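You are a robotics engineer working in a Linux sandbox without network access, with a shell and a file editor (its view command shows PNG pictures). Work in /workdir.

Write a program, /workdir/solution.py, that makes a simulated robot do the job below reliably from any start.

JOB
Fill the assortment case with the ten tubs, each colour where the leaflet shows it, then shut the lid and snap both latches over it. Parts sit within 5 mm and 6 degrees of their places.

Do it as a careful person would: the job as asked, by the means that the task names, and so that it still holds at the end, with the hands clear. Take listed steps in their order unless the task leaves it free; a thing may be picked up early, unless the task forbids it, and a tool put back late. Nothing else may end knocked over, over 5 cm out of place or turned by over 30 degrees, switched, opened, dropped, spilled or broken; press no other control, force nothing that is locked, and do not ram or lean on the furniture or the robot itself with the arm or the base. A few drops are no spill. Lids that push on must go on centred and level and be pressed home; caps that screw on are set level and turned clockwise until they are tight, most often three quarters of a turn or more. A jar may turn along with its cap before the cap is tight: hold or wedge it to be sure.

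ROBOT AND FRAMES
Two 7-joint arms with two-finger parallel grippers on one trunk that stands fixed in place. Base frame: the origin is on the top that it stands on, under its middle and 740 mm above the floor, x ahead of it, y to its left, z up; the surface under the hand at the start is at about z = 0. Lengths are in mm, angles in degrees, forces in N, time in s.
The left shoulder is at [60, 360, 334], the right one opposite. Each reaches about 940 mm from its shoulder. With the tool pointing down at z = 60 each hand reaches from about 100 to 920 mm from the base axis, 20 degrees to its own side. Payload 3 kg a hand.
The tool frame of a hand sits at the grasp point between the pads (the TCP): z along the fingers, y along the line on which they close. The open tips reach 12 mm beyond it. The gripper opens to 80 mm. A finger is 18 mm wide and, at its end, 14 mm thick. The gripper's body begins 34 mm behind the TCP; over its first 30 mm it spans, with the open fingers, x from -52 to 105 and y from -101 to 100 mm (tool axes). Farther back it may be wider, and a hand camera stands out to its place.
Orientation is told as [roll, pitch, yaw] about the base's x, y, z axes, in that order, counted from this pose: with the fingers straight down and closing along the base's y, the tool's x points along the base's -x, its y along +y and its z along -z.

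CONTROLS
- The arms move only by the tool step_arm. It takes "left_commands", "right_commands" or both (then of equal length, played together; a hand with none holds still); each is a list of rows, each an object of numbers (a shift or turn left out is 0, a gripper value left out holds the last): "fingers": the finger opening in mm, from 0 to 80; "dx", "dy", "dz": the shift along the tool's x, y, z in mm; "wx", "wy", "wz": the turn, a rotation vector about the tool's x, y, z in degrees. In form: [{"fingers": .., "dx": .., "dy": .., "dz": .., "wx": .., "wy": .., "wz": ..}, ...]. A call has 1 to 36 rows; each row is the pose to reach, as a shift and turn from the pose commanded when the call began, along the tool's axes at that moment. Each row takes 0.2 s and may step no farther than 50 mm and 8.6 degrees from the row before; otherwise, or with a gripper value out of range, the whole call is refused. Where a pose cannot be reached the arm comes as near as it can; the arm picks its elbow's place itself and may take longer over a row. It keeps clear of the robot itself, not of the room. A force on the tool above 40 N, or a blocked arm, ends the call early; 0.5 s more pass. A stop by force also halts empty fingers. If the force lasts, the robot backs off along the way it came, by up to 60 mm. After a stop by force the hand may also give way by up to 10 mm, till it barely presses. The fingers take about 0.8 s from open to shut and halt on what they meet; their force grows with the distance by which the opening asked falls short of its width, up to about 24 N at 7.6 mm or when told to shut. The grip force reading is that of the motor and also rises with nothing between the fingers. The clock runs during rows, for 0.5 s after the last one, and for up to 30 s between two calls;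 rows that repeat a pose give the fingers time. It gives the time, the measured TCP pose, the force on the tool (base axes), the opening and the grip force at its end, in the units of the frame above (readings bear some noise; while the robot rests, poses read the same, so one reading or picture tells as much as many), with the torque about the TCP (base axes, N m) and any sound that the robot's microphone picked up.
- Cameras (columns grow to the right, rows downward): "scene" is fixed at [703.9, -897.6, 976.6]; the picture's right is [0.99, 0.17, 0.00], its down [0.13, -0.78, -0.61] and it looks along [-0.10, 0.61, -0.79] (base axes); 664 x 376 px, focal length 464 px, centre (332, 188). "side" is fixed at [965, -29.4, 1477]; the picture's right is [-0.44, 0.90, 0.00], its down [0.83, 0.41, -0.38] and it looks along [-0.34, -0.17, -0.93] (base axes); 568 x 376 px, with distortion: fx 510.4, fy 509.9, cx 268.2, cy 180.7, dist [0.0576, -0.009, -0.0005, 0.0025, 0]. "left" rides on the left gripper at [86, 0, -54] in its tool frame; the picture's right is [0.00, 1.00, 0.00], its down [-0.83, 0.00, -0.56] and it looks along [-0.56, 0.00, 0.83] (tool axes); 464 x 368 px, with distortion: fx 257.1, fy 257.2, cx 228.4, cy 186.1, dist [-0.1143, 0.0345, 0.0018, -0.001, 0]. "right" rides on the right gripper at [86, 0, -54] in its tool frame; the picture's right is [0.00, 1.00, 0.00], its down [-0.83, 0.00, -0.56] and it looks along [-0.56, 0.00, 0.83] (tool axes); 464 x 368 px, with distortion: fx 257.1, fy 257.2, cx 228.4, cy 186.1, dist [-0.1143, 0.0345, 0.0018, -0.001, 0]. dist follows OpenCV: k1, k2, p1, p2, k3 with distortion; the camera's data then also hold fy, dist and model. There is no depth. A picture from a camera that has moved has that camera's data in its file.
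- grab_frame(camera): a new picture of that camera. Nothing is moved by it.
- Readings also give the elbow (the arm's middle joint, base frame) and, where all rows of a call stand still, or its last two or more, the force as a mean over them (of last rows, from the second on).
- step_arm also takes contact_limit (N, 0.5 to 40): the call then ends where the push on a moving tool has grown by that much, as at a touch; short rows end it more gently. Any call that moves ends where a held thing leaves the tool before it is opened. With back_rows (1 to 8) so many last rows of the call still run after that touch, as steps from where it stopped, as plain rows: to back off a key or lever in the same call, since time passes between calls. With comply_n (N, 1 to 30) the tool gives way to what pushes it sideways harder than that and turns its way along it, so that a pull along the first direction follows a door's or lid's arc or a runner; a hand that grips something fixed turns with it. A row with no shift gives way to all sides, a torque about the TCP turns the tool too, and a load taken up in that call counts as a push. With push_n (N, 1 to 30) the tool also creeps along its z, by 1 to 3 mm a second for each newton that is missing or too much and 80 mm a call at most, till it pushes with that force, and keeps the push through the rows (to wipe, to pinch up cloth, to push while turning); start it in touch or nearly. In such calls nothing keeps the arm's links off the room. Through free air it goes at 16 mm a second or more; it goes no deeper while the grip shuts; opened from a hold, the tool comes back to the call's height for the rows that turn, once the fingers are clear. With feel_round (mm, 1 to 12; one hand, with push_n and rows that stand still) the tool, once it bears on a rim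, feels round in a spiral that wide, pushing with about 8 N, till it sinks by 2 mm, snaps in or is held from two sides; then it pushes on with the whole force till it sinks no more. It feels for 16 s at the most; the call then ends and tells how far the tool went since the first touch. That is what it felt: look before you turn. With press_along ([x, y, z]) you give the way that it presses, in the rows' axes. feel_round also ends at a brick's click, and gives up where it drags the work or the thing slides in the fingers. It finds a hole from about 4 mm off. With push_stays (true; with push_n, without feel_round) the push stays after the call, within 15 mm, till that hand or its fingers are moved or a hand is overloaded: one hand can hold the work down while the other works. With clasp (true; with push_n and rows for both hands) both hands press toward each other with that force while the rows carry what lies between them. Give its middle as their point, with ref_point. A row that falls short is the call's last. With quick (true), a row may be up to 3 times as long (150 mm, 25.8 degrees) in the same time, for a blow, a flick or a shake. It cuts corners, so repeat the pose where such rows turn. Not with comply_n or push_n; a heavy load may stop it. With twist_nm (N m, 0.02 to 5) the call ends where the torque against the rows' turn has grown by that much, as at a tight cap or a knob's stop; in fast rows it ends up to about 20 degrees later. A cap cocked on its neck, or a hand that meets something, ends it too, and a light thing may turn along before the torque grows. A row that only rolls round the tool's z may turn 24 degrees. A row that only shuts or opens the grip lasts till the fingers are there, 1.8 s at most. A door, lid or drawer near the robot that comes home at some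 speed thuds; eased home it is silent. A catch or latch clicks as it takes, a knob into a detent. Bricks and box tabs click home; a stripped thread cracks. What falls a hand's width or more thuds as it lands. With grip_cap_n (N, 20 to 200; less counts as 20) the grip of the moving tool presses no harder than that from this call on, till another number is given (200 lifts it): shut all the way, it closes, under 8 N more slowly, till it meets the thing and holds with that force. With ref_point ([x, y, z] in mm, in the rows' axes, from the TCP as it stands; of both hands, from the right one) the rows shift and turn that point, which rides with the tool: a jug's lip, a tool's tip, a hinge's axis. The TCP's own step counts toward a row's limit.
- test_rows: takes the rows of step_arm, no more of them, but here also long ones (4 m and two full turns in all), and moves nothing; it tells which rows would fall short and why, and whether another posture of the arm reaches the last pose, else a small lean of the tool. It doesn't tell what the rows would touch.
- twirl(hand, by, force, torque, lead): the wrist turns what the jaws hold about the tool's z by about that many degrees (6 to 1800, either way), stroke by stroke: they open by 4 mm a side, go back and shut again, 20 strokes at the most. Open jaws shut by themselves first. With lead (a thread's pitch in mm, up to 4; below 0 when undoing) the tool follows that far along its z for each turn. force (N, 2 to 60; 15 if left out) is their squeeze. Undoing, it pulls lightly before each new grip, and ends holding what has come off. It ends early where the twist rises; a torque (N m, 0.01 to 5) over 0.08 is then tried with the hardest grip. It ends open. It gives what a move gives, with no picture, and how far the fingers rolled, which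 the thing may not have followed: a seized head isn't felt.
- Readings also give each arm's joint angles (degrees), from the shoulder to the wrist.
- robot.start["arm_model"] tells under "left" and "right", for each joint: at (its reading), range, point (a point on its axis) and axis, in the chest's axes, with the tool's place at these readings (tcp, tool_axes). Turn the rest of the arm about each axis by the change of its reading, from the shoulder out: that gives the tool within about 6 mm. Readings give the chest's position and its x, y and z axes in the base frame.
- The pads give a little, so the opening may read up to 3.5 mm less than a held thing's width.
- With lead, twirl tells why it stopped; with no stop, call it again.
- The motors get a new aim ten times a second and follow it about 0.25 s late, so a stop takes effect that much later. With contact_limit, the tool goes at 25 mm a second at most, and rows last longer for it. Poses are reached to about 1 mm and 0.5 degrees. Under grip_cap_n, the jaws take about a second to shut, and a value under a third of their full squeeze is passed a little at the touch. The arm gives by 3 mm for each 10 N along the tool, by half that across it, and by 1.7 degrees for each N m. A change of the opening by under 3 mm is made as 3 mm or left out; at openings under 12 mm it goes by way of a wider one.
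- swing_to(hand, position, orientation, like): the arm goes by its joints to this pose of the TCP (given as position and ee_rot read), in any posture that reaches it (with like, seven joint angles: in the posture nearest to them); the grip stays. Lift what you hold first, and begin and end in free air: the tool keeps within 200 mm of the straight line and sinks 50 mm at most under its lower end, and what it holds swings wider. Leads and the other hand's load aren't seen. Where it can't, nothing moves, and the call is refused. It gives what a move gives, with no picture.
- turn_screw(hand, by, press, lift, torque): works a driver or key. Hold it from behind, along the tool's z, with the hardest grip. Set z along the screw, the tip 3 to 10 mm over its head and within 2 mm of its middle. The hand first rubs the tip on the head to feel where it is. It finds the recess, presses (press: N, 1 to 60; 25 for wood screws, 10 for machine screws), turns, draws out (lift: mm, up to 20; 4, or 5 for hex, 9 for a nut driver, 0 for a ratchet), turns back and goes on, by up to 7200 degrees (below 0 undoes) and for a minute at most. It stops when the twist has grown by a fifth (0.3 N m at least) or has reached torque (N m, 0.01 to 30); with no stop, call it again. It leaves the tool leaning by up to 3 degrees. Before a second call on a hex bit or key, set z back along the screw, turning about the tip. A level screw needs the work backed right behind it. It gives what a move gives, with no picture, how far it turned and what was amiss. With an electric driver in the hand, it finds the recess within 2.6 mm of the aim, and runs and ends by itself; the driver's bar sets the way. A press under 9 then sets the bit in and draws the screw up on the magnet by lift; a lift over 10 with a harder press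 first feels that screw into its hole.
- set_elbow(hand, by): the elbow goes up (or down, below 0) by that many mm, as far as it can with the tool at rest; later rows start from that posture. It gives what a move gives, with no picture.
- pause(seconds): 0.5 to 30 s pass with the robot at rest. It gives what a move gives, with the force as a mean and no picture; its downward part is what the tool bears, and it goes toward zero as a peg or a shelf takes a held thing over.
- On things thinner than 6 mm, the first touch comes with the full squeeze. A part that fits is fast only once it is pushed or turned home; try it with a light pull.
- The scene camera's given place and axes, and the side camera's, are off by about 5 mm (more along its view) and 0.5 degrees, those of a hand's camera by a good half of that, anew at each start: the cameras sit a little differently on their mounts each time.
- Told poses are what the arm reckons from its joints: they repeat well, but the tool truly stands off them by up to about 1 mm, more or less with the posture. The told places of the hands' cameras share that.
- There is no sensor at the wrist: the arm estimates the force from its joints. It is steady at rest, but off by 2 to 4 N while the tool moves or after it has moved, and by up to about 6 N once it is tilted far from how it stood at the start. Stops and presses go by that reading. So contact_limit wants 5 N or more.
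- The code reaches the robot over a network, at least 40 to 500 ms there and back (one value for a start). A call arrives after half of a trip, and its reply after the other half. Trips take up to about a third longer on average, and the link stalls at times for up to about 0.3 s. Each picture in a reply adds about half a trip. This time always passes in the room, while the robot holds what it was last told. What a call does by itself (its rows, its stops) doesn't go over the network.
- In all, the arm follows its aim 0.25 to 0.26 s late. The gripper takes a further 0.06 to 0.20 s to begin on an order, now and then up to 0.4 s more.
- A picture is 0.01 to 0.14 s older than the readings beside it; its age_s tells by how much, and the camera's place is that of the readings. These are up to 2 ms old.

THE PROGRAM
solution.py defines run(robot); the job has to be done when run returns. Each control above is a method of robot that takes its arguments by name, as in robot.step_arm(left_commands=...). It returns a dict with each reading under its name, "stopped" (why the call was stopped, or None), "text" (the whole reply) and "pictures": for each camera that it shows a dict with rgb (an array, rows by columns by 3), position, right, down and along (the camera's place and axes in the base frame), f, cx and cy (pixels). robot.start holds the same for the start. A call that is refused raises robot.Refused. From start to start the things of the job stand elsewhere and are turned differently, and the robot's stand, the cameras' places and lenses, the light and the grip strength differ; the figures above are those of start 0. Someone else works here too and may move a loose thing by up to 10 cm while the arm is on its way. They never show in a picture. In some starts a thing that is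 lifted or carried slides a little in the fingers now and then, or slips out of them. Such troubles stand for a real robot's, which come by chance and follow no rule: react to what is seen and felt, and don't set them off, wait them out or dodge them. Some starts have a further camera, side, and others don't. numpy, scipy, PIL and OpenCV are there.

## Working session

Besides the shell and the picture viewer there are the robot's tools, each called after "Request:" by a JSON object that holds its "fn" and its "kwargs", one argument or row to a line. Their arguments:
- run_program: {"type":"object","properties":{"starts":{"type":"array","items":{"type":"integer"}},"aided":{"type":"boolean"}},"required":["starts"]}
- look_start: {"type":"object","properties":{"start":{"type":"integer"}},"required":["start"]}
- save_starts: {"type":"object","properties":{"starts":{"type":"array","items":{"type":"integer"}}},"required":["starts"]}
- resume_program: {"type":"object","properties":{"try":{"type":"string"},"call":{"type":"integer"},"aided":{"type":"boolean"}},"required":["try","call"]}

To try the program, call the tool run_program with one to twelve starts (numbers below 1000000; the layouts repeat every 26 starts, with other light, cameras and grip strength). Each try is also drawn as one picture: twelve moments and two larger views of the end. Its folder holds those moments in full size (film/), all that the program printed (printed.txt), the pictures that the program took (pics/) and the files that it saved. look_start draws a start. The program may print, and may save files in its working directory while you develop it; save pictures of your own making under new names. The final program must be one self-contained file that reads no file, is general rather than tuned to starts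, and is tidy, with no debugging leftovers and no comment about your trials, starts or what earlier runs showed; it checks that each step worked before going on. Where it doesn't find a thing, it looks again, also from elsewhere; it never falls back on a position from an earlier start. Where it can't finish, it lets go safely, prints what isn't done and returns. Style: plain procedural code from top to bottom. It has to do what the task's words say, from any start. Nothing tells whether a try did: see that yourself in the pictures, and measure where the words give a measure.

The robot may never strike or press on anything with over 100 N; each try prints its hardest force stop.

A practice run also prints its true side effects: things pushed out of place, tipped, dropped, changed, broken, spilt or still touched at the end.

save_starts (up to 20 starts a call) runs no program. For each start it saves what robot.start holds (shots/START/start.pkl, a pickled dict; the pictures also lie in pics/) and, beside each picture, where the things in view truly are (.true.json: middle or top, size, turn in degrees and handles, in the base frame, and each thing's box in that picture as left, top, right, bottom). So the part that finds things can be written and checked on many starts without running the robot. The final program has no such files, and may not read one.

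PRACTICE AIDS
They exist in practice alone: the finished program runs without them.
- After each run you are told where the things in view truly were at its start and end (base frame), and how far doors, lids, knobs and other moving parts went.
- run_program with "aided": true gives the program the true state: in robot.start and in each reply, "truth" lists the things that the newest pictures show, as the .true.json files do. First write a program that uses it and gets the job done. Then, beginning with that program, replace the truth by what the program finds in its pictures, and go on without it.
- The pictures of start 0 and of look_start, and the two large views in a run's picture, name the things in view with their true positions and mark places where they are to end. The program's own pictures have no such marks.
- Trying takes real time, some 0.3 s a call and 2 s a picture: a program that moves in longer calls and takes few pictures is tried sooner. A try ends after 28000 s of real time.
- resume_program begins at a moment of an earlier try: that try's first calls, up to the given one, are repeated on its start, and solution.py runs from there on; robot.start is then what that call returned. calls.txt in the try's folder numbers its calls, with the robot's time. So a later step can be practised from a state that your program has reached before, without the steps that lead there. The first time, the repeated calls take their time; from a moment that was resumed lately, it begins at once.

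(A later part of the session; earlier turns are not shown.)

```bash
cd /workdir; cat src/f_plan.py src/g_look.py
```

```text
# ---------------------------------------------------------------- planning; a cost of inf means that it can't be done

HOVER = 100
PITCHES = (0, 10, -10, 20, -20, 30, -30, 38, -38, 46, -46, 52, -52)
DEPTH_COSTS = {5: 0, 10: 2, -1: 4, -4: 25}
OFFSET_COSTS = {0: 0, 10: 4, -10: 4, 16: 16, -16: 16}
RELEASES = ((0, 0, range(2, 27, 2)), (2.5, 0, range(12, 27, 2)), (28, 2.3, range(4, 11, 2)))  # lean, shift back, drops
PINCH = 74  # the opening of the fingers at a latch


def reach(hand, place):
    return np.linalg.norm(place[:2] - S["shoulder"][hand][:2])


def nearer_hand(place):
    return min(HANDS, key=lambda hand: reach(hand, place))


def alike(pose, other):
    return abs(pose - other)[:3, :3].max() < 0.3 and abs(pose - other).max() < 20


def reach_cost(hand, pose):
    angles = posture(hand, pose)
    if angles is None or any(name == hand and alike(pose, other) for name, other in S["barred"]):
        return np.inf
    return 0.1 * max(reach(hand, pose[:3, 3]) - 700, 0) + 0.1 * max(abs(angles[6] + 45) - 110, 0) + 0.15 * abs(angles[2])


def grips(tub):
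    """Ways to hold a tub, the plainest first: cost, the tool's pose in the tub's frame, and the width between the pads."""
    half, up, found = TUB[tub["colour"]]["solid"].max(0), tub["pose"][2, :3], []
    for face, across, flip in itertools.product(range(3), range(3), (1, -1)):
        if face == across or abs(up[face]) < 0.5 or half[across] > 30:
            continue
        square, y, z = np.eye(4), flip * np.eye(3)[across], -np.sign(up[face]) * np.eye(3)[face]
        square[:3, :3] = np.transpose([np.cross(y, z), y, z])
        for pitch, depth, offset in itertools.product(PITCHES, DEPTH_COSTS, OFFSET_COSTS):
            grip = square @ frame((offset, 0, depth - half[face]), (0, pitch, 0))
            pose = tub["pose"] @ grip
            lean = np.degrees(np.arccos(np.clip(-pose[2, 2], -1, 1)))
            misses = sum(alike(pose, missed) for missed in S["missed"])
            if lean < 54:
                cost = 0.1 * abs(pitch) + 0.1 * lean + OFFSET_COSTS[offset] + DEPTH_COSTS[depth] + 10 * misses
                found.append((cost, grip, 2 * half[across]))
    return sorted(found, key=lambda entry: entry[0])


def way_in(tub, grip, width, others):
    """The best straight way to a grip and back: cost, the shift out to where the hand hovers, the fingers' opening."""
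    pose, body, best = tub["pose"] @ grip, tub_solid(tub), (np.inf, None, None)
    if gap(apply(pose, finger_solids(width)), others) < 0:
        return best
    for cost, way in enumerate((-pose[:3, 2], UP)):
        shifts = [way * part * HOVER for part in (0, 0.15, 0.35, 0.65, 1)] + [way * HOVER + UP * rise for rise in (40, 90)]
        for spare in (16, 9):
            hand = hand_solids(pose, width + spare)
            room = gap([hand + shift for shift in shifts], [TABLE_TOP, body, *others])
            total = 2 * cost + 2.5 * max(7.5 - room, 0)
            if room > 2 and total < best[0] and gap([body + shift for shift in shifts], others) > min(gap(body, others), 4) - 2:
                best = total, way * HOVER, width + spare
        if best[0] < 2:
            break
    return best


def best_release(hand, start, colour, grip, width, slot):
    """Where to let a tub go so that it drops into its pocket: cost, and the tool's poses over the case and at the release.

    The tub may lean toward the latches, about its front edge, to keep the hand clear of the lid.
    """
    around, best = things(), (np.inf, None)
    for flip, (roll, shift, rises) in itertools.product((0, 180), RELEASES):
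        cost, poses = np.inf, None
        for rise in reversed(rises):
            edge = frame((slot["place"][0], slot["place"][1] - 24.3 + shift, FLOOR + rise), (roll, 0, 0))
            pose = S["case"] @ edge @ frame((0, 24.3, 22), (0, 0, flip))
            room = gap([hand_solids(shifted(pose @ grip, UP * height), width, width + 16) for height in (0, 20, 50)], around)
            if room < 1.5 or gap(apply(pose, TUB[colour]["solid"]), around) < -0.6:
                break
            if (total := 0.2 * rise + 0.7 * roll + 3 * max(3.5 - room, 0)) < cost:
                cost, poses = total, [shifted(pose @ grip, UP * (RIM + 18 - FLOOR - rise)), pose @ grip]
        if cost < best[0]:
            cost += reach_cost(hand, poses[1]) + 0.03 * apart(start, poses[1])[1]
            best = min(best, (cost, poses), key=lambda entry: entry[0])
    return best


def gates(hand, start, hover):
    """Stations on a low way round the case to its front, so that a tub that slips out falls only a little, on the table."""
    (x, y, height), (goal_x, _, goal_height) = apply(inverse(S["case"]), [start[:3, 3], hover[:3, 3]])
    corner, gate = start.copy(), hover.copy()
    corner[:3, 3] = apply(S["case"], (np.copysign(185, x), -105, max(height, goal_height)))
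    gate[:3, 3] = apply(S["case"], (goal_x, -105, goal_height))
    return [pose for pose in ([corner, gate] if y > -70 else [gate])
            if reach_cost(hand, pose) < 15 and gap(hand_solids(pose, 80), things()) > 20]


def turns_left(colour, pose):
    """How many quarter turns stand a tub up from the side on which it would come to rest."""
    axis = abs(pose[2, :3]).argmax()
    if axis == 2:
        return 0 if pose[2, 2] > 0 else 2
    return 2 if axis == 1 and colour in BIG else 1


def best_pitch(colour, grip):
    """How to lean the tool to set a tub down most nearly upright: cost, pitch, and the tool's height as the tub touches."""
    found = [(np.inf, 0, 0)]
    for pitch in range(-52, 53, 4):
        hand = tool_pose((0, 0, 0), 0, pitch)
        pose = hand @ inverse(grip)
        tilt = np.degrees(np.arccos(min(abs(pose[2, :3]).max(), 1)))
        if tilt < 24:
            height = -apply(pose, TUB[colour]["solid"])[:, 2].min()
            if hand_solids(hand, 70)[..., 2].min() + height > 14:
                found.append((60 * turns_left(colour, pose) + 0.5 * tilt + 0.1 * abs(pitch), pitch, height))
    return min(found)


def best_spot(hand, colour, grip, for_both):
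    """The tool's pose as a tub touches the table at an even, open place in easy reach, if need be of both hands; or None."""
    cost, pitch, height = best_pitch(colour, grip)
    around, rated = things(), []
    for rough, place in S["spots"] if cost < np.inf else ():
        room = gap(block((-35, 35), (-35, 35), (0, 200)) + place, around, 70)
        stretch = max(abs(reach(taker, place) - 560) for taker in (HANDS if for_both else [hand]))
        if room > 10 and reach(hand, place) < 780 and reach(nearer_hand(place), place) > 340:
            rated.append((100 * rough - 0.6 * room + 0.3 * max(stretch - 100, 0) + 0.03 * apart(tool(hand), frame(place))[0], place))
    for _, place in sorted(rated, key=lambda entry: entry[0])[:12]:
        outward = np.degrees(np.arctan2(*(place - S["shoulder"][hand])[1::-1]))
        for yaw in sorted(outward + np.arange(0, 360, 45), key=lambda yaw: abs(wrap(yaw - lean_and_yaw(tool(hand))[1]))):
            pose = tool_pose(place + UP * height, yaw, pitch)
            if gap([hand_solids(shifted(pose, UP * rise), 80) for rise in (0, 60, 120)], around) > 10 and reach_cost(hand, pose) < 12:
                return pose
    return None


def plan_move(tub, slot):
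    """The best way to take a tub to its pocket, or without a slot to a better place on the table. None if there is none."""
    best, others = dict(cost=np.inf), things(tub)
    for cost, grip, width in grips(tub):
        if cost >= best["cost"]:
            break
        if not slot:
            cost += best_pitch(tub["colour"], grip)[0]
        if cost >= best["cost"] or slot and grip[2, 3] < 11.5:
            continue
        tight, back, spread = way_in(tub, grip, width, others)
        for hand in HANDS if cost + tight < best["cost"] else ():
            pose = tub["pose"] @ grip
            total = cost + tight + 2 * (hand != S["hand"]) + reach_cost(hand, pose)
            extra, release = 0, []
            if slot and total < best["cost"]:
                extra, release = best_release(hand, pose, tub["colour"], grip, width, slot)
            if total + extra < best["cost"] and posture(hand, shifted(pose, back)) is not None:
                best = dict(cost=total + extra, tub=tub, slot=slot, hand=hand, grip=grip, width=width, back=back,
                            spread=spread, release=release)
    return best if best["cost"] < np.inf else None


def in_case(tub):
    return (abs(apply(inverse(S["case"]), tub["pose"][:3, 3])[:2]) < (123, 56)).all()


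def upper_face(tub):
    """A level frame on a tub's upper face, with x along that side which runs most nearly along the case; and half that side."""
    pose, half = tub["pose"], TUB[tub["colour"]]["solid"].max(0)
    up, along = abs(pose[2, :3]).argmax(), S["case"][:3, 0] @ pose[:3, :3]
    side = max({0, 1, 2} - {up}, key=lambda axis: abs(along[axis]))
    x, y, _ = pose[:3, side] * np.sign(along[side])
    return frame(pose[:3, 3] + pose[:3, up] * half[up] * np.sign(pose[2, up]), (0, 0, np.degrees(np.arctan2(y, x)))), half[side]


def slide_along(tub, way):
    """How both fingertips, pressed on a tub, slide its upper face through stations (x, y, heading in the case), or None."""
    (top, half), around, body = upper_face(tub), things(tub), tub_solid(tub)
    stations = [top, *(S["case"] @ frame((x, y, top[2, 3]), (0, 0, turn)) for x, y, turn in way)]
    for pitch, yaw in itertools.product((0, 12, -12, 25, -25, 36, -36), (90, -90)):
        touch = tool_pose((0, 0, 0), yaw, pitch)
        edge = min(apply(touch, TIPS * [1, 0, 1]), key=lambda point: point[2]) * [0, bool(pitch), 1]
        goals = [station @ shifted(touch, -edge) for station in stations]
        poses = [goals[0], *(pose for leg in itertools.pairwise(goals) for pose in glide(*leg, 3, 3))]
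        if gap([apply(pose @ inverse(poses[0]), body) for pose in poses], around) < min(gap(body, around), 0) - 2:
            return None
        for hand in HANDS if gap([apply(pose, HAND) for pose in poses], around) > 4 else ():
            if max(reach_cost(hand, pose) for pose in goals) < np.inf:
                return dict(tub=tub, hand=hand, slide=poses, spread=2 * half - 38)
    return None


def plan_slide(tub, slot):
    """How to slide a tub that can't be gripped in the case: upright into its pocket, else to where it can be gripped."""
    top = inverse(S["case"]) @ upper_face(tub)[0]
    (x, y, z), turn = top[:3, 3], heading(top)
    if slot and tub["pose"][2, 2] > 0.9 and S["detours"].count(tub["colour"]) < 4:
        goal_x, goal_y = slot["place"]
        if plan := slide_along(tub, [(x, 0.6 * y, turn), (goal_x, 0.6 * goal_y, 0), (goal_x, goal_y, 0)]):
            return plan
    around, rated = things(tub), []
    for shift, (goal_y, goal_turn) in itertools.product((0, 9, -9, 18, -18, 30, -30, 50, -50), ((y, turn), (-5, 0), (-5, 48), (-5, -48))):
        moved = dict(tub, pose=S["case"] @ frame((x + shift, goal_y, z), (0, 0, goal_turn)) @ inverse(S["case"] @ top) @ tub["pose"])
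        if gap(tub_solid(moved), around) > min(gap(tub_solid(tub), around), 0) - 1:
            cost = min((cost + way_in(moved, grip, width, around)[0] for cost, grip, width in grips(moved) if cost < 11), default=np.inf)
            effort = 0.1 * np.linalg.norm((shift, goal_y - y, goal_turn - turn))
            rated.append((cost + effort, [(x + shift, goal_y, turn), (x + shift, goal_y, goal_turn)]))
    return next(filter(None, (slide_along(tub, way) for cost, way in sorted(rated) if cost < np.inf)), None)


def open_pairs():
    """The empty pockets that may be filled now, each with its tub, the front row first.

    A big tub at the back goes in before all others, as it needs the pockets before it empty.
    """
    empty, pairs = [slot for slot in S["slots"] if not slot["filled"]], []
    for colour in COLOURS:
        slots, tubs = ([entry for entry in entries if entry["colour"] == colour] for entries in (empty, S["tubs"]))
        pairs += min((list(zip(order, tubs)) for order in itertools.permutations(slots)), key=lambda chosen: sum(
            apart(seat_pose(slot), tub["pose"])[0] ** 2 for slot, tub in chosen))
    first = [slot["place"][0] for slot in empty if slot["colour"] in BIG and slot["place"][1] > 0]
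    pairs.sort(key=lambda pair: (pair[0]["place"][0] not in first, pair[0]["place"][1]))
    return [(slot, tub) for slot, tub in pairs if slot["place"][1] > 0 or all(abs(slot["place"][0] - x) > 55 for x in first)]


def lid_arc(flip, first_roll, last_roll):
    """Poses and openings by which the fingers, astride the lid's tab, tip the lid over and let it down gently."""
    poses, widths = [], []
    for angle in np.interp(np.arange(52), (0, 5, 11, 17, 23, 51), (LID_OPEN, 80, 40, 15, 7, -4)):
        width = np.interp(angle, (15, 60), (48, 22))
        tab = apply(frame(HINGE, (-angle, 0, 0)), (0, -LID_REACH, 0))
        offset = 0, np.interp(angle, (85, LID_OPEN), (width / 2, 0)), np.interp(angle, (0, 70), (2, -2))
        roll = np.interp(angle, (0, 70, LID_OPEN), (last_roll, max(10, first_roll), first_roll))
        poses.append(S["case"] @ frame(tab, (roll, 0, 0)) @ tool_pose(offset, flip))
        widths.append(width)
    return poses, widths


def plan_lid():
    """The hand that shuts the lid, with its poses and openings, or None."""
    best, found = np.inf, None
    for hand, flip, first_roll, last_roll in itertools.product(HANDS, (0, 180), (-10, 5, 20), (40, 30)):
        poses, widths = lid_arc(flip, first_roll, last_roll)
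        cost = 0.3 * first_roll - 0.6 * last_roll + max(reach_cost(hand, pose) for pose in poses[:34:11])
        if cost < best and gap([apply(pose, HAND) for pose in poses[:8]], things()) > 8:
            best, found = cost, (hand, poses, widths)
    return found


def latch_arc(x, flip, pitch, slant):
    """Poses by which one finger raises a latch up to its snap while the other comes down over the lid."""
    turn, poses = tool_pose((0, 0, 0), flip, pitch), []
    corner = min(apply(turn, TIPS * [1, 0, 1]), key=lambda point: point[2]) * [bool(pitch), 0, 1]
    for angle, ahead in [(LATCH_OPEN, 8), *((angle, 0) for angle in np.linspace(LATCH_OPEN, 9, 10))]:
        end = apply(frame((x, LATCH_Y - 1.5 - ahead - 0.12 * abs(slant), LATCH_Z), (angle, 0, 0)), LATCH_REACH * UP)
        overlap, clearance = np.interp(angle, (9, 30), (4.6, 8)), np.interp(angle, (9, 30), (1, 4))
        roll = np.degrees(np.arcsin((LID_TOP + clearance + overlap - end[2]) / PINCH))
        pad = S["case"] @ frame(end, (0, 0, slant)) @ frame(turn=(roll, 0, 0))
        poses.append(pad @ shifted(turn, (0, PINCH / 2, -overlap) - corner))
    return poses


def plan_latch(x):
    """The hand that snaps a latch, with its poses, or None."""
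    best, found = np.inf, None
    for slant, pitch, hand, flip in itertools.product((0, 24, -24), (0, 15, -15, 28, -28), HANDS, (0, 180)):
        poses, cost = latch_arc(x, flip, pitch, slant), abs(slant) + abs(pitch) + 2 * (hand != S["hand"])
        if cost < best and (room := gap([apply(pose, HAND) for pose in poses], things(), 12)) > 3:
            cost += 5 * (12 - room) + max(reach_cost(hand, pose) for pose in poses[::5])
            if cost < best:
                best, found = cost, (hand, poses)
    return found


# ---------------------------------------------------------------- looking about

SWEEPS = ((530, 0), (620, 25), (430, -25))


def view_pose(place, distance, yaw, pitch):
    """The tool's pose in which the hand's camera looks at a place from that far."""
    pose = tool_pose(place, yaw, pitch)
    return shifted(pose, -pose[:3, :3] @ (CAMERA_AT + CAMERA_ALONG * distance))


def views_round(hand, place, distance, pitch=10):
    return [view_pose(place, distance, yaw if hand == "right" else -yaw, pitch) for yaw in (0, 90, 180, -60, 45)]


def look_from(hand, poses, most=9):
    """Pictures from the first so many of these poses that the hand can get to."""
    pics = []
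    for pose in poses if take_turn(hand) else ():
        if len(pics) < most and reach_cost(hand, pose) < np.inf and gap(hand_solids(pose, 80), things()) > 20:
            if travel(hand, pose, None if S["held"] else 80):
                pics.append(snap(hand))
            elif S["held"] and not holding(hand):
                break
    return pics


def without_load(pics):
    return [masked(pic, [held_solid(pic["tool"])]) for pic in pics] if S["held"] else pics


def sweep(x, yaw):
    """Pictures of the whole table."""
    return [pic for hand, ys in zip(HANDS, ((-620, -450, -280, -110), (210, 40, -130)))
            for pic in look_from(hand, [tool_pose((x, y, 350), yaw, 20) for y in ys])]


def read_leaflet():
    for hand, x, y, yaw in (("left", 480, 60, -170), ("left", 520, 170, -160), ("left", 470, -50, -185), ("right", 520, -60, 165)):
        pics = look_from(hand, [tool_pose((x, y, 350), yaw, -5)])
        found = pics and find_leaflet(pics)
        if found:
            S["leaflet"], S["slots"] = found
            return True
    return False


def calibrate(hand, pics):
    """Works out how a hand's camera sits on its mount from the case and the upright tubs, seen from several sides."""
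    pics = [pic for pic in pics if pic["hand"] == hand]
    lidless = [masked(pic, apply(S["case"], lid_solids(S["lid"]))) for pic in pics]
    tubs = [(TUB[tub["colour"]], tub["colour"], tub["pose"], LOOSE, lidless) for tub in S["tubs"] if tub["pose"][2, 2] > 0.8]
    shape, colour, pose, spread, clear = case_thing(S["case"], pics)
    pose = refine([(shape, colour, pose, np.add(spread, (0, 0, 0.8, 0, 0, 0)), clear), *tubs], (7, 4, 3, 2, 2), hand)[0][0]
    S["case"] = shifted(pose, -pose[2, 3] * UP)


def survey():
    """Finds the case, the leaflet's plan, the tubs and free places. True if the case and the plan were found."""
    pics = []
    for x, yaw in SWEEPS:
        if S["case"] is None:
            pics += sweep(x, yaw)
            S["case"] = find_case(pics, TABLE)
    if S["case"] is None or not read_leaflet():
        return False
    S["table_end"] = find_table_end(pics)
    find_missing(pics, TABLE)
    for hand in reversed(HANDS):
        pics += look_from(hand, views_round(hand, apply(S["case"], 30 * UP), 350), 3)
        calibrate(hand, pics)
    S["tubs"] = []
    find_missing(pics, TABLE)
    S["spots"] = find_spots(pics)
    return True


def search_near(place):
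    """Looks for missing tubs round a place."""
    place, hand = np.array([*place[:2], 25]), nearer_hand(place)
    pics = look_from(hand, views_round(hand, place, 310, 5) + views_round(hand, place, 400, -10), 3)
    find_missing(pics, area_round(frame(place), 170), close=True)


def search():
    """Looks for missing tubs behind, before and in the case, then all over the table."""
    for place in ((-70, 110, 0), (70, 110, 0), (0, -60, 0)):
        if missing_colours():
            search_near(apply(S["case"], place))
    for x, yaw in SWEEPS:
        if missing_colours():
            find_missing(sweep(x, yaw), TABLE)


def locate_case(hand):
    """Looks down on the case and brings its pose up to date, also if it was moved. Gives the picture in a list, else []."""
    for _ in range(3):
        yaw = lean_and_yaw(tool(hand))[1]
        yaws = sorted(heading(S["case"]) + np.array([90, -90]), key=lambda other: abs(wrap(other - yaw)))
        above = [view_pose(apply(S["case"], (0, -20, 330)), 0, other, 20) for other in yaws]
        pics = look_from(hand, above + views_round(hand, apply(S["case"], 30 * UP), 350), 1)
        if not pics:
            break
        shape, colour, pose, spread, clear = case_thing(S["case"], without_load(pics))
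        pose, doubt = refine([(shape, colour, pose, spread, clear)], (6, 3, 2, 2))[0]
        if quality(shape, pose, clear, colour, 0.3) > 0.42 and doubt[:2].max() < 0.8:
            S["case"], S["case_seen_by"] = pose, hand
            return pics
        pics = without_load(pics + look_from(hand, views_round(hand, apply(S["case"], 30 * UP), 420), 2))
        pose = find_case(pics, area_round(S["case"], 160))
        if pose is not None:
            S["case"] = refine([case_thing(pose, pics)], (6, 3, 2))[0][0]
    return []


def case_has_moved(pic):
    """Whether a picture from close by shows that the case isn't where it was."""
    return sharpness(CASE_FRONT, S["case"][None], case_thing(S["case"], without_load([pic]))[4][0])[0] < 12


def seat_error(slot, pics):
    """How far a tub's top seems out of its place in a pocket, in mm or degrees (inf if it isn't seen), and its pose."""
    colour, top, seat = slot["colour"], TUB[slot["colour"]]["top"], seat_pose(slot)
    pose = refine([(top, colour, seat, (3, 3, 2, 1.5, 1.5, 2), pics)], (7, 4, 2, 2))[0][0]
    distance, angle = apart(seat @ frame(22 * UP), pose @ frame(22 * UP))
    return max(distance, 0.8 * angle) if quality(top, pose, pics, colour) > 0.5 else np.inf, pose
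```

```bash
cd /workdir; cat src/e_find.py; cat src/z_dev.py; cat rl.py lg.py mk.py ex5.py
```

```text
# ---------------------------------------------------------------- finding things in pictures

TABLE = ((200, 800), (-850, 450))
FLAT = (20, 20, 0.01, 0.01, 0.01, 10)
LOOSE = (5, 5, 5, 8, 8, 8)
SLIDE = np.array([1, 1, 0, 0, 0, 0.6])
TUMBLE = np.array([1, 1, 0.7, 1.3, 1.3, 2])
SLIPS = 1.5 * np.array(list(itertools.product(range(-8, 9), [0], range(-6, 9), [0], range(-16, 17, 2), [0])))
SHOVES = 2.5 * np.array(list(itertools.product(range(-9, 10), range(-9, 10), [0], [0], [0], range(-8, 9, 2))))


def grid_over(area, step, height):
    x, y = np.meshgrid(np.arange(*area[0], step), np.arange(*area[1], step))
    return np.stack([x, y, np.full(x.shape, height)], -1).astype(float)


def area_round(pose, radius):
    return [(value - radius, value + radius) for value in pose[:2, 3]]


def mean_over_views(pics, images, points, doubt=0.0):
    """The mean of the images at these points, over the pictures that show them."""
    total, count = np.zeros(points.shape[:-1]), doubt + 1e-6
    for pic, image in zip(pics, images):
        pixels = project(pic, points)
        seen = sample(pic["clear"], pixels)
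        total, count = total + seen * sample(image, pixels), count + seen
    return total / count


def showing(pics, place, most=4):
    """The nearest pictures that show a place."""
    around = place + np.c_[CORNERS * 15, np.zeros(4)]
    pics = [pic for pic in pics if sample(pic["clear"], project(pic, around)).mean() > 0.7]
    return sorted(pics, key=lambda pic: np.linalg.norm(camera(pic)[:3, 3] - place))[:most]


def flat_seeds(places, yaws):
    seeds = np.tile([frame(turn=(0, 0, yaw)) for yaw in yaws], (len(places), 1, 1))
    seeds[:, :3, 3] = np.repeat(places, len(yaws), 0)
    return seeds


def find_case(pics, area):
    """The open case's pose, or None. The yellow latches tell its front from its back."""
    images = [likeness(pic, "solid") for pic in pics]
    places = grid_over(area, 14, 0).reshape(-1, 3)
    places = places[mean_over_views(pics, [cv2.blur(image, (41, 41)) for image in images], places + 25 * UP, 0.2) > 0.6]
    if not len(places):
        return None
    best, found = 0.45, None
    for rough in climb(CASE, flat_seeds(places, range(0, 180, 12)), pics, "solid", images, (12, 10, 6), SLIDE, (40, 15, 6)):
        for turned in (rough, rough @ frame(turn=(0, 0, 180))):
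            pose = climb(CASE_FRONT, turned[None], pics, "solid", images, (8, 4, 2), SLIDE, (1, 1, 1))[0]
            latches = apply(pose, [(x + dx, -78, 42) for x in LATCH_X for dx in (-10, 0, 10)])
            yellow = mean_over_views(pics, [likeness(pic, "yellow") for pic in pics], latches).mean()
            merit = quality(CASE_FRONT, pose, pics, "solid") * (0.5 + yellow)
            if merit > best:
                best, found = merit, pose
    return found


def case_thing(pose, pics):
    """The case as refine takes it, in pictures without what hides its edges."""
    parts = [latch_solid(x, angle) for x, angle in S["latches"].items()] + list(lid_solids(S["lid"])[not S["lid"]:])
    hidden_by = [*apply(pose, parts), *(tub_solid(tub) for tub in S["tubs"])]
    shape, colour = (CASE_FRONT, "black") if S["lid"] else (SHUT_CASE, "solid")
    return shape, colour, pose, FLAT, [masked(pic, hidden_by) for pic in pics]


def match_tub(colour, pics, images, place):
    """Tries a tub upright, on each side and upside down near a place. Gives the best fit's quality and pose."""
    shape, fits = TUB[colour], []
    for n, rest in enumerate(RESTS):
        seeds = flat_seeds([place], range(0, 360, 15 if n in (1, 2) else 30)) @ rest
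        pose = climb(shape, seeds, pics, colour, images, (6, 4, 3, 2), TUMBLE, (8, 4, 3, 1))[0]
        pose = refine([(shape, colour, pose, LOOSE, pics)], (3, 2, 2))[0][0]
        score = sum(fitness(shape, pose[None], pic, colour, image, 2)[0] for pic, image in zip(pics, images))
        lowest = np.sort(apply(pose, shape["solid"])[:, 2])
        if -8 < lowest[0] < 65:
            unsteady = ramp(lowest[2] - lowest[0], 5, 15) + (pose[2, 2] < -0.5)
            fits.append((score * (1 - 0.05 * unsteady), quality(shape, pose, pics, colour), pose))
            if n == 0 and fits[0][1] > 0.8 and pose[2, 2] > 0.8:
                break
    return max(fits, key=lambda fit: fit[0])[1:] if fits else (0, None)


def colour_images(colour, pics, level):
    """Where the pictures show a colour that nothing known at that level accounts for."""
    known = [tub_solid(tub) for tub in S["tubs"] if tub["colour"] == colour]
    if not level:
        known += [apply(seat_pose(slot), TUB[colour]["solid"]) for slot in S["slots"] if slot["filled"] and slot["colour"] == colour]
    if colour == "yellow":
        known += case_solids()[-2:]
    if S["leaflet"] is not None:
        known.append(apply(S["leaflet"], LEAFLET["corners"]))
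    return [blanked(likeness(pic, colour), pic, known, grow=1) for pic in pics]


def find_tub(colour, pics, area, level=0):
    """The best-fitting tub of that colour in an area that isn't known yet, at about that level: its quality and its pose."""
    places = grid_over(area, 4, level + (48 if colour == "white" else 32)).reshape(-1, 3)
    blobs = []
    for pic, image in zip(pics, colour_images(colour, pics, level)):
        rims = cv2.findContours((image > 0.5).astype(np.uint8), cv2.RETR_EXTERNAL, cv2.CHAIN_APPROX_SIMPLE)[0]
        cv2.drawContours(image, rims, -1, 1, -1)
        scale = pic["focal"][0] / camera(pic)[2, 3]
        blobs.append(cv2.GaussianBlur(image, (0, 0), 16 * scale) - cv2.GaussianBlur(image, (0, 0), 45 * scale))
    votes = mean_over_views(pics, blobs, places, 0.3)
    best, found = 0, None
    for _ in range(6):
        if votes.max() < 0.12 or best > 0.75:
            break
        place = places[votes.argmax()] * [1, 1, 0] + (level + 28) * UP
        votes[np.linalg.norm((places - place)[:, :2], axis=1) < 35] = 0
        views = showing(pics, place)
        if views:
            merit, pose = match_tub(colour, views, colour_images(colour, views, level), place)
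            if merit > best and pose[2, 3] > level:
                best, found = merit, pose
    return best, found


def missing_colours():
    """A colour for each empty pocket for which no tub is known."""
    wanted = [slot["colour"] for slot in S["slots"] if not slot["filled"]]
    for tub in S["tubs"] + [S["held"]] * bool(S["held"]):
        if tub["colour"] in wanted:
            wanted.remove(tub["colour"])
    return wanted


def find_missing(pics, area, close=False):
    """Looks for the missing tubs in an area, and on top of those that are seated."""
    for colour in missing_colours():
        merit, pose = find_tub(colour, pics, area)
        if any(slot["filled"] for slot in S["slots"]):
            top_merit, top_pose = find_tub(colour, pics, area_round(S["case"], 130), RIM - FLOOR)
            if top_merit > max(merit, 0.75):
                merit, pose = top_merit, top_pose
        if merit > 0.5:
            S["tubs"].append(dict(colour=colour, pose=pose, sure=close or pose[2, 2] > 0.95))


def unhidden(pic, place, solids):
    """The picture without those of these solids that stand between the camera and a place."""
    far = 0.85 * apply(inverse(camera(pic)), place)
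    sight = apply(camera(pic), np.vstack([rectangle((-1, 1), (-1, 1), 0), rectangle((-20, 20), (-20, 20), 0) + far]))
    return masked(pic, [solid for solid in solids if gap(sight, solid) < 0])


def find_near(pic, colour, expected, moves, about, spread):
    """A tub's pose where it is expected or after one of some moves in the axes of about, and how clearly it shows."""
    shape, poses = TUB[colour], np.tile(np.eye(4), (len(moves), 1, 1))

    def merit(poses):
        total, seen, _ = contrast(shape, poses, pic, colour, likeness(pic, colour), 4)
        return sharpness(shape, poses, pic) + 0.3 * (total - 0.3 * seen)

    poses[:, :3, :3], poses[:, :3, 3] = Rotation.from_rotvec(moves[:, 3:], degrees=True).as_matrix(), moves[:, :3]
    poses = about @ poses @ inverse(about) @ expected
    likely = poses[np.argsort(np.linalg.norm(moves * np.repeat((1, 0.5), 3), axis=1) - merit(poses))[:3]]
    fits = np.array([refine([(shape, None, pose, spread, [pic])], (4, 2, 2))[0][0] for pose in (expected, *likely)])
    merits = merit(fits) + [20, 0, 0, 0]
    return fits[merits.argmax()], merits.max()


def find_held(pic, colour, grip):
    """The pose of the held tub, which may have slid or turned between the pads, and how clearly it shows."""
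    across = abs(grip[:3, 1])
    return find_near(pic, colour, pic["tool"] @ inverse(grip), SLIPS, pic["tool"], np.r_[1.5 - 0.7 * across, 0.7 + 1.3 * across])


def find_again(pic, tub):
    """The pose of a known tub, which may have been shoved a little, or None if the picture doesn't show it there."""
    pose, merit = find_near(pic, tub["colour"], tub["pose"], SHOVES, frame(tub["pose"][:3, 3]), (1, 1, 0.6, 1.5, 1.5, 2))
    return pose if merit / 500 + quality(TUB[tub["colour"]], pose, [pic], tub["colour"]) > 0.64 else None


def find_leaflet(pics):
    """The leaflet's pose and its plan: each tub's colour and place in the case. None if it can't be read."""
    images = [likeness(pic, "solid") for pic in pics]
    seeds = flat_seeds(grid_over(((150, 550), (-450, 450)), 30, 0).reshape(-1, 3), range(30, 151, 6))
    for rough in climb(LEAFLET, seeds, pics, "solid", images, (18, 14, 8, 4), SLIDE * [1, 1, 1, 1, 1, 0.4], (60, 20, 8, 4)):
        pose = refine([(LEAFLET, "solid", rough, FLAT, pics)], (6, 3, 2))[0][0]
        for pic in pics:
            slots = read_plan(pic, pose)
            if slots:
                return pose, slots
    return None


def read_plan(pic, leaflet):
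    """Reads the twelve cells of the leaflet's view from above. None unless they make two cells of each colour."""
    hues = dict(red=0, orange=22, yellow=47, green=135, blue=218)
    patch = np.c_[np.array(list(itertools.product((-4, 0, 4), (-6, 0, 6)))), np.zeros(9)]
    cells = np.array([(column - 2.5, row) for row in (0.5, -0.5) for column in range(6)])
    places = np.c_[PLAN_MIDDLE + np.vstack([cells, [(-4, 0), (4, 0)]]) * PLAN_CELL, np.zeros(14)]
    pixels = project(pic, apply(leaflet @ SHEET, places[:, None] + patch))
    if sample(pic["clear"], pixels).min() < 1:
        return None
    seen = np.median(sample(pic["light"], pixels), 1)
    seen = cv2.cvtColor((seen[None, :12] / (seen[12:].mean(0) + 1e-6)).clip(0) ** (1 / 2.2), cv2.COLOR_RGB2HSV)[0]
    names = np.array(["white" if strength < 0.25 else min(hues, key=lambda name: abs(wrap(hue - hues[name])))
                      for hue, strength, _ in seen])
    slots = []
    for colour in COLOURS:
        places = cells[names == colour] * POCKET
        if len(places) != 2 or colour in BIG and np.linalg.norm(places[0] - places[1]) > POCKET[0] + 1:
            return None
        places = [places.mean(0)] if colour in BIG else places
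        slots += [dict(colour=colour, place=place, filled=False, checks=0) for place in places]
    return slots


def find_table_end(pics):
    """The y at which the table ends on the right."""
    places = grid_over(((300, 650), (-1100, -400)), 10, 0)
    wood = np.median(mean_over_views(pics, [likeness(pic, "wood") for pic in pics], places), 1)
    return places[np.argmax(wood > 0.5), 0, 1]


def find_spots(pics):
    """Places on the table or a board to set a tub down at, each with a measure of how uneven it looks."""
    pics = [masked(pic, [*case_solids(), *(tub_solid(tub) for tub in S["tubs"])]) for pic in pics]
    places = grid_over(((250, 750), (S["table_end"] + 100, 400)), 10, 5)
    seen = np.any([sample(pic["clear"], project(pic, places)) > 0.99 for pic in pics], 0)
    near = gaussian_filter(seen * 1.0, 2)
    wood, shade = (gaussian_filter(seen * mean_over_views(pics, images, places), 2) / (near + 1e-6)
                   for images in ([likeness(pic, "wood") for pic in pics], [np.log(pic["light"][..., 0] + 0.05) for pic in pics]))
    sound = minimum_filter(wood * (near > 0.02), 9) > 0.8
    uneven = maximum_filter(shade, 5) - minimum_filter(shade, 5)
    return [(rough, place * [1, 1, 0]) for rough, place, good in
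            zip(uneven[::3, ::3].ravel(), places[::3, ::3].reshape(-1, 3), sound[::3, ::3].ravel()) if good]


import sys, pickle, time, traceback, copy
np.set_printoptions(suppress=True, linewidth=200, precision=1)
D = dict(n=0, truth=[], depth=0, states={}, log=open("log.txt", "w"))
def say(*a):
    print(f"{D['n']:4d} {S['now']['clock']:5.0f}s" + " " * D["depth"], *a, file=D["log"], flush=True)
def state():
    return copy.deepcopy({k: v for k, v in S.items() if k not in ("robot", "now", "spots")})
class Proxy:
    def __init__(s, robot): s.r = robot; s.start = robot.start; s.Refused = robot.Refused
    def __getattr__(s, name):
        def call(**k):
            try: r = getattr(s.r, name)(**k)
            except s.r.Refused as e:
                D["n"] += 1; say("REFUSED", name, str(e)[:200]); raise
            D["n"] += 1
            if r.get("truth"): D["truth"] = r["truth"]
            if name == "grab_frame" and k["camera"] in HANDS: D["states"][D["n"]] = dict(S=state(), width=opening(k["camera"]), hand=k["camera"], truth=r.get("truth"), raw={a: b for a, b in r["pictures"][k["camera"]].items() if a != "rgb"})
            if name == "swing_to": say("swing", k["hand"], np.array(k["like"]), "->", np.array(r[k["hand"] + "_joint angles"]))
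            if name == "test_rows" and "fall short" in r["text"]: say("VETO", r["text"][:130])
            if r.get("stopped"): say("STOP", str(r["stopped"])[:75].replace("the force on the tool", "force"))
            if r.get("heard"): say("heard", r["heard"], *([f"{h} w{r[h + '_width']} g{r[h + '_finger_force']} F{r[h + '_ft_force']}" for h in HANDS if h + "_commands" in k]))
            if name == "step_arm" and S["lid"] == 0 and sys._getframe(3).f_code.co_name == "pinch_latch":
                h = "left" if "left_commands" in k else "right"; say("pinch", r[h + "_width"], r[h + "_finger_force"], np.array(r[h + "_ft_force"]) @ S["case"][:3, :3], apply(inverse(S["case"]), r[h + "_position"]))
            if name == "step_arm":
                h = "left" if "left_commands" in k else "right"; row = k[h + "_commands"][-1]
                goal = tool(h) @ frame([row.get(a, 0) for a in ("dx", "dy", "dz")], [row.get(a, 0) for a in ("wx", "wy", "wz")])
                miss = np.linalg.norm(goal[:3, 3] - r[h + "_position"])
                if miss > (13 if S["lid"] == 0 else 6) and not r.get("stopped"): say("SHORT", h, round(miss, 1), np.array(r[h + "_joint angles"]), r["text"][:200].replace("\n", " "))
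            return r
        return call
def true_of(name, place):
    c = [t for t in D["truth"] if t["name"] == name]
    return min(c, key=lambda t: np.linalg.norm(np.subtract(t["centre"], place))) if c else None
def tub_text(colour, pose):
    t = true_of(colour + " tub", pose[:3, 3])
    text = f"{colour} {pose[:3, 3]} tilt{np.degrees(np.arccos(min(pose[2, 2], 1))):.0f}"
    return text + (f" err{pose[:3, 3] - t['centre']} tilt{t['tilt']:.0f}" if t else "")
def case_text():
    t = true_of("assortment case", (0, 0, 0))
    if not t or S["case"] is None: return str(S["case"] is not None and S["case"][:2, 3])
    E = inverse(frame([*t["centre"][:2], 0], (0, 0, t["yaw"])) @ frame((0, 2.7, 0))) @ S["case"]
    return f"case {S['case'][:2, 3]} {heading(S['case']):.1f} err{E[:2, 3]} {heading(E):.1f}"
def hook(name, before=None, after=None):
    f = globals()[name]
    def g(*a, **k):
        if before: say(name, before(*a, **k))
        D["depth"] += 1
        try: r = f(*a, **k)
        finally: D["depth"] -= 1
        text = after(r, *a, **k) if after else None
        if text is not None: say(name, "=", text)
        return r
    globals()[name] = g
_quality = quality
def quality(*a, **k):
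    D["q"] = _quality(*a, **k); return D["q"]
def seat_text(r, slot, pics):
    t = true_of(slot["colour"] + " tub", seat_pose(slot)[:3, 3])
    c = true_of("assortment case", (0, 0, 0))
    true = f"true{apply(inverse(seat_pose(slot)), t['centre'])} z{t['centre'][2]:.0f} tilt{t['tilt']:.0f}" if t else ""
    return f"{r[0]:.1f} {slot['colour']} q{D['q']:.2f} top{apply(inverse(seat_pose(slot)) @ r[1], 22 * UP) - 22 * UP} {true}"
hook("seat_error", None, seat_text)
INJECT = 0
_release_for = release_for
def release_for(hand, slot):
    poses = _release_for(hand, slot)
    if poses and INJECT:
        rng = np.random.default_rng(int(slot["place"][0] + 500 + S["case"][0, 3] // 20) + slot["checks"] + D.get("tries", 0))
        a = rng.uniform(0, 2 * np.pi)
        poses = [shifted(p, INJECT * np.array([np.cos(a), np.sin(a), 0])) for p in poses]
    return poses
DROP = 0
_case_has_moved = case_has_moved
def case_has_moved(pic):
    D.setdefault("rng", np.random.default_rng(int(abs(S["case"][0, 3]) * 100)))
    colour, hand, rng = S["held"]["colour"], S["hand"], D["rng"]
    if DROP and D.get("drops", 0) < 3 and rng.random() < (0.5 if colour in BIG else 0.25):
        D["drops"] = D.get("drops", 0) + 1
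        by = np.array([rng.uniform(-20, 20), rng.uniform(-35, 0), 3]); turn = rng.uniform(-15, 15)
        goal = shifted(tool(hand), S["case"][:3, :3] @ by); goal[:3, :3] = frame(turn=(0, 0, turn))[:3, :3] @ goal[:3, :3]
        say("DROP", colour, by, round(turn))
        if gap(hand_solids(goal, 70), things()) > 2: move(hand, goal)
        set_fingers(hand, S["held"]["width"] + 8); move(hand, shifted(tool(hand), 40 * UP)); set_fingers(hand, 0)
        return True
    return _case_has_moved(pic)
_locate_case = locate_case
def locate_case(hand):
    if S["held"]: D["tries"] = D.get("tries", 0) + 1
    return _locate_case(hand)
def held_text(r, hand, pic):
    t = S["held"] and true_of(S["held"]["colour"] + " tub", pic["tool"][:3, 3])
    return f"{r} w{opening(hand)} est{inverse(S['held']['grip'])[:3, 3]} true{apply(inverse(pic['tool']), t['centre'])}" if t else str(r)
hook("check_hold", None, held_text)
hook("survey", None, lambda r: f"{r} {case_text()} eye {[np.r_[e[:3, 3], turn_of(e)] for e in S['eye'].values()]} missing {missing_colours()} spots {len(S['spots'])}")
hook("move_tub", lambda p: tub_text(p["tub"]["colour"], p["tub"]["pose"]) + (f" {p['hand']} cost{p['cost']:.0f} w{p['width']:.0f} at{p['grip'][:3, 3]} -> {p['slot']['place'] if p['slot'] else 'spot'}" if "grip" in p else f" slide {p['hand']} to {apply(inverse(S['case']), p['slide'][-1][:3, 3])} {lean_and_yaw(inverse(S['case']) @ p['slide'][-1])}" if "hand" in p else " study"))
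hook("find_again", None, lambda r, pic, tub: f"GONE q{D['q']:.2f}" if r is None else f"q{D['q']:.2f} moved{np.array(apart(r, tub['pose']))} " + tub_text(tub["colour"], r))
hook("take", None, lambda r, p: f"{r} w{opening(p['hand'])}")
hook("locate_case", None, lambda r, *a: f"{bool(r)} q{D['q']:.2f} {case_text()}")
hook("feel", None, lambda r, h, *a: f"left {r:.1f} F{force(h)}" + (f" low{held_solid(tool(h))[:, 2].min():.0f}" if S["held"] else ""))
hook("case_has_moved", None, lambda r, *a: r or None)
hook("find_held", None, lambda r, pic, colour, grip: f"m{r[1]:.0f} slid{(inverse(pic['tool']) @ r[0])[:3, 3] - inverse(grip)[:3, 3]} {apart(r[0], pic['tool'] @ inverse(grip))[1]:.0f}deg" if r[1] < 230 or max(apart(r[0], pic['tool'] @ inverse(grip))) > 3.5 else None)
hook("put_in", None, lambda r, *a: r)
hook("check_seat", None, lambda r, h, slot, pics: slot["filled"])
hook("wipe", lambda h, poses, *a: f"from {apply(inverse(S['case']), tool(h)[:3, 3])} to {apply(inverse(S['case']), poses[-1][:3, 3])} rows {len(poses)}", lambda r, h, *a: f"at {apply(inverse(S['case']), tool(h)[:3, 3])} F{force(h) @ S['case'][:3, :3]} tips{apply(tool(h), TIPS)[:, 2].min():.1f}")
hook("level_with_rim", None, lambda r, h: f"{r} {h} {apply(tool(h), TIPS)[:, 2].min():.1f}")
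hook("press_home", None, lambda r, *a: r)
hook("study", lambda t: tub_text(t["colour"], t["pose"]))
hook("set_down", lambda *a: "")
hook("search_near", lambda p: p, lambda r, p: f"missing {missing_colours()} " + (tub_text(S["tubs"][-1]["colour"], S["tubs"][-1]["pose"]) if S["tubs"] else ""))
hook("search", None, lambda r: f"missing {missing_colours()}")
hook("sweep", lambda *a: a)
hook("travel", None, lambda r, h, goal, *a, **k: None if r else f"FAILED {h} {goal[:3, 3]} at {tool(h)[:3, 3]} {joints(h)}")
hook("all_seated", None, lambda r: r)
hook("lid_height", None, lambda r, *a: f"{r:.1f}")
hook("shut_lid", None, lambda r: r)
hook("pinch_latch", None, lambda r, h, *a: f"{r} {h}")
hook("snap_latch", None, lambda r, x: r)
_run = run
def run(robot):
    try: _run(Proxy(robot))
    except Exception:
        traceback.print_exc(file=D["log"]); print("CRASH", traceback.format_exc()[-300:])
    D["log"].flush()
    pickle.dump(dict(states=D["states"], end=state(), spots=S["spots"]), open("states.pkl", "wb"))
import sys,time,glob,pickle,types,os,copy
for f in sorted(glob.glob('/workdir/src/[a-y]_*.py')): exec(compile(open(f).read(),f,'exec'))
np.set_printoptions(suppress=True,linewidth=200,precision=1)
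class Run:
    def __init__(s,name):
        s.dir='/workdir/runs/'+name; d=pickle.load(open(s.dir+'/states.pkl','rb')); s.states=d['states']; s.end=d['end']; s.spots=d['spots']
        fs=sorted((f for f in glob.glob(s.dir+'/pics/*.png') if not os.path.basename(f).startswith('000')),key=lambda f:int(os.path.basename(f).split('_')[0]))
        s.files=dict(zip(s.states,fs))
        if len(fs)!=len(s.states): print('pics',len(fs),'states',len(s.states))
    def use(s,n):
        S.clear(); S.update(copy.deepcopy(s.states[n]['S'])); S['spots']=s.spots; S.setdefault('table_end',None)
        if 'grey' not in S:
            if not hasattr(s,'grey'):
                S['grey']={}; keep=dict(S['wood'])
                for h in HANDS:
                    ks=[k for k in s.states if s.states[k]['hand']==h]
                    if ks: s.pic(ks[0])
                s.grey=S['grey']; s.wood=dict(S['wood'])
            S['grey']=dict(s.grey); S['wood']=dict(s.wood)
    def pic(s,n):
        st=s.states[n]; raw=dict(st['raw'],rgb=np.ascontiguousarray(cv2.imread(s.files[n])[...,::-1]))
        p=prepare(raw,st['hand'],st['width']); p['n']=n; p['rgb']=raw['rgb']; return p
    def truth(s,n): return s.states[n]['truth']
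def case_truth(T):
    c=[t for t in T if t['name']=='assortment case'][0]; return frame([*c['centre'][:2],0],(0,0,c['yaw']))@frame((0,2.7,0))
def draw(pic,items,k=2,dim=True):
    im=(pic['rgb'][...,::-1]*((0.6+0.4*pic['clear'][...,None]) if dim else 1)).astype(np.uint8); im=cv2.resize(im,None,fx=k,fy=k,interpolation=cv2.INTER_CUBIC)
    for it in items:
        sh,T=it[:2]; col=it[2] if len(it)>2 else (255,0,255)
        vis=facing(sh,T[None],pic,'')[0]; C=apply(T,sh['corners'])
        for a,b,l,r in sh['edges']:
            if vis[l] or vis[r]:
                uv=project(pic,C[a]+np.linspace(0,1,8)[:,None]*(C[b]-C[a])); cv2.polylines(im,[np.round((uv*k+(k-1)/2)*16).astype(np.int32)],False,col,1,cv2.LINE_AA,4)
    return im
def crop(im,pic,place,r,k):
    c=(project(pic,np.array(place))*k).astype(int); im=cv2.copyMakeBorder(im,r,r,r,r,cv2.BORDER_CONSTANT); c=np.clip(c,0,np.array(im.shape[1::-1])-2*r)
    return im[c[1]:c[1]+2*r,c[0]:c[0]+2*r]
def tile(out,ims,cols):
    H=max(i.shape[0] for i in ims);W=max(i.shape[1] for i in ims); m=np.zeros((H*((len(ims)+cols-1)//cols),W*cols,3),np.uint8)
    for n,i in enumerate(ims): m[n//cols*H:n//cols*H+i.shape[0],n%cols*W:n%cols*W+i.shape[1]]=i
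    cv2.imwrite(out,m)
import sys,re
def routine(l):
    t=l[12:].strip()
    if t.startswith(('refit = ','find_again = q')):
        q=float(re.search(r'q(\S+)',t).group(1)); return q>=0.55
    if t.startswith('seat_error'): return float(t.split()[2])<2.9 and ('tilt0' in t or 'tilt' not in t)
    if t.startswith('check_hold = True'): return True
    if t.startswith('feel = left'): return float(t.split()[3])<2
    if t.startswith('locate_case = True'): return True
    return t.startswith(('pinch ','take = True','put_in = True','check_seat = True','search = missing []'))
a,b=(int(sys.argv[2]),int(sys.argv[3])) if len(sys.argv)>3 else (0,99999)
full=len(sys.argv)>4
for l in open(f'/workdir/runs/{sys.argv[1]}/log.txt'):
    try: n=int(l[:4])
    except ValueError: print(l.rstrip()[:150]); continue
    if a<=n<=b and (full or not routine(l)): print(re.sub(r'\s+',' ',l.rstrip().replace('stopped in ','').replace(': force changed by as much as was','')) [:165])
"""mk.py TRY STATE_CALL 'code' : dev build that resumes with the state saved at STATE_CALL and runs code"""
import sys,glob
src=''.join(open(f).read() for f in sorted(glob.glob('/workdir/src/*.py')))
body=open(sys.argv[1]).read()
src+=f'''
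def _run(robot):
    import glob, os
    start = robot.start
    start["arm_model"] = pickle.load(open("/workdir/shots/0/start.pkl", "rb"))["arm_model"]
    for name, call, state_call in RESUME:
        line = open(f"/workdir/runs/{{name}}/calls.txt").read().splitlines()[call - 1]
        if abs(float(line.split()[1]) - start["clock"]) < 1.2:
            d = pickle.load(open(f"/workdir/runs/{{name}}/states.pkl", "rb"))
            S.update(d["states"][min(n for n in d["states"] if n >= state_call)]["S"], robot=robot, now=dict(start), spots=d["spots"])
            S.setdefault("table_end", None)
            return experiment()
    print("no state", start["clock"])
{body}
'''
open('/workdir/solution.py','w').write(src)
RESUME=[("048_start100",651,652)]
def experiment():
    S["held"]=None
    search_near(tool(S["hand"])[:3,3])
    for slot in S["slots"]:
        if slot["filled"]: check_seat(S["hand"],slot,[snap(S["hand"])])
    say("FILL",fill_case())
```

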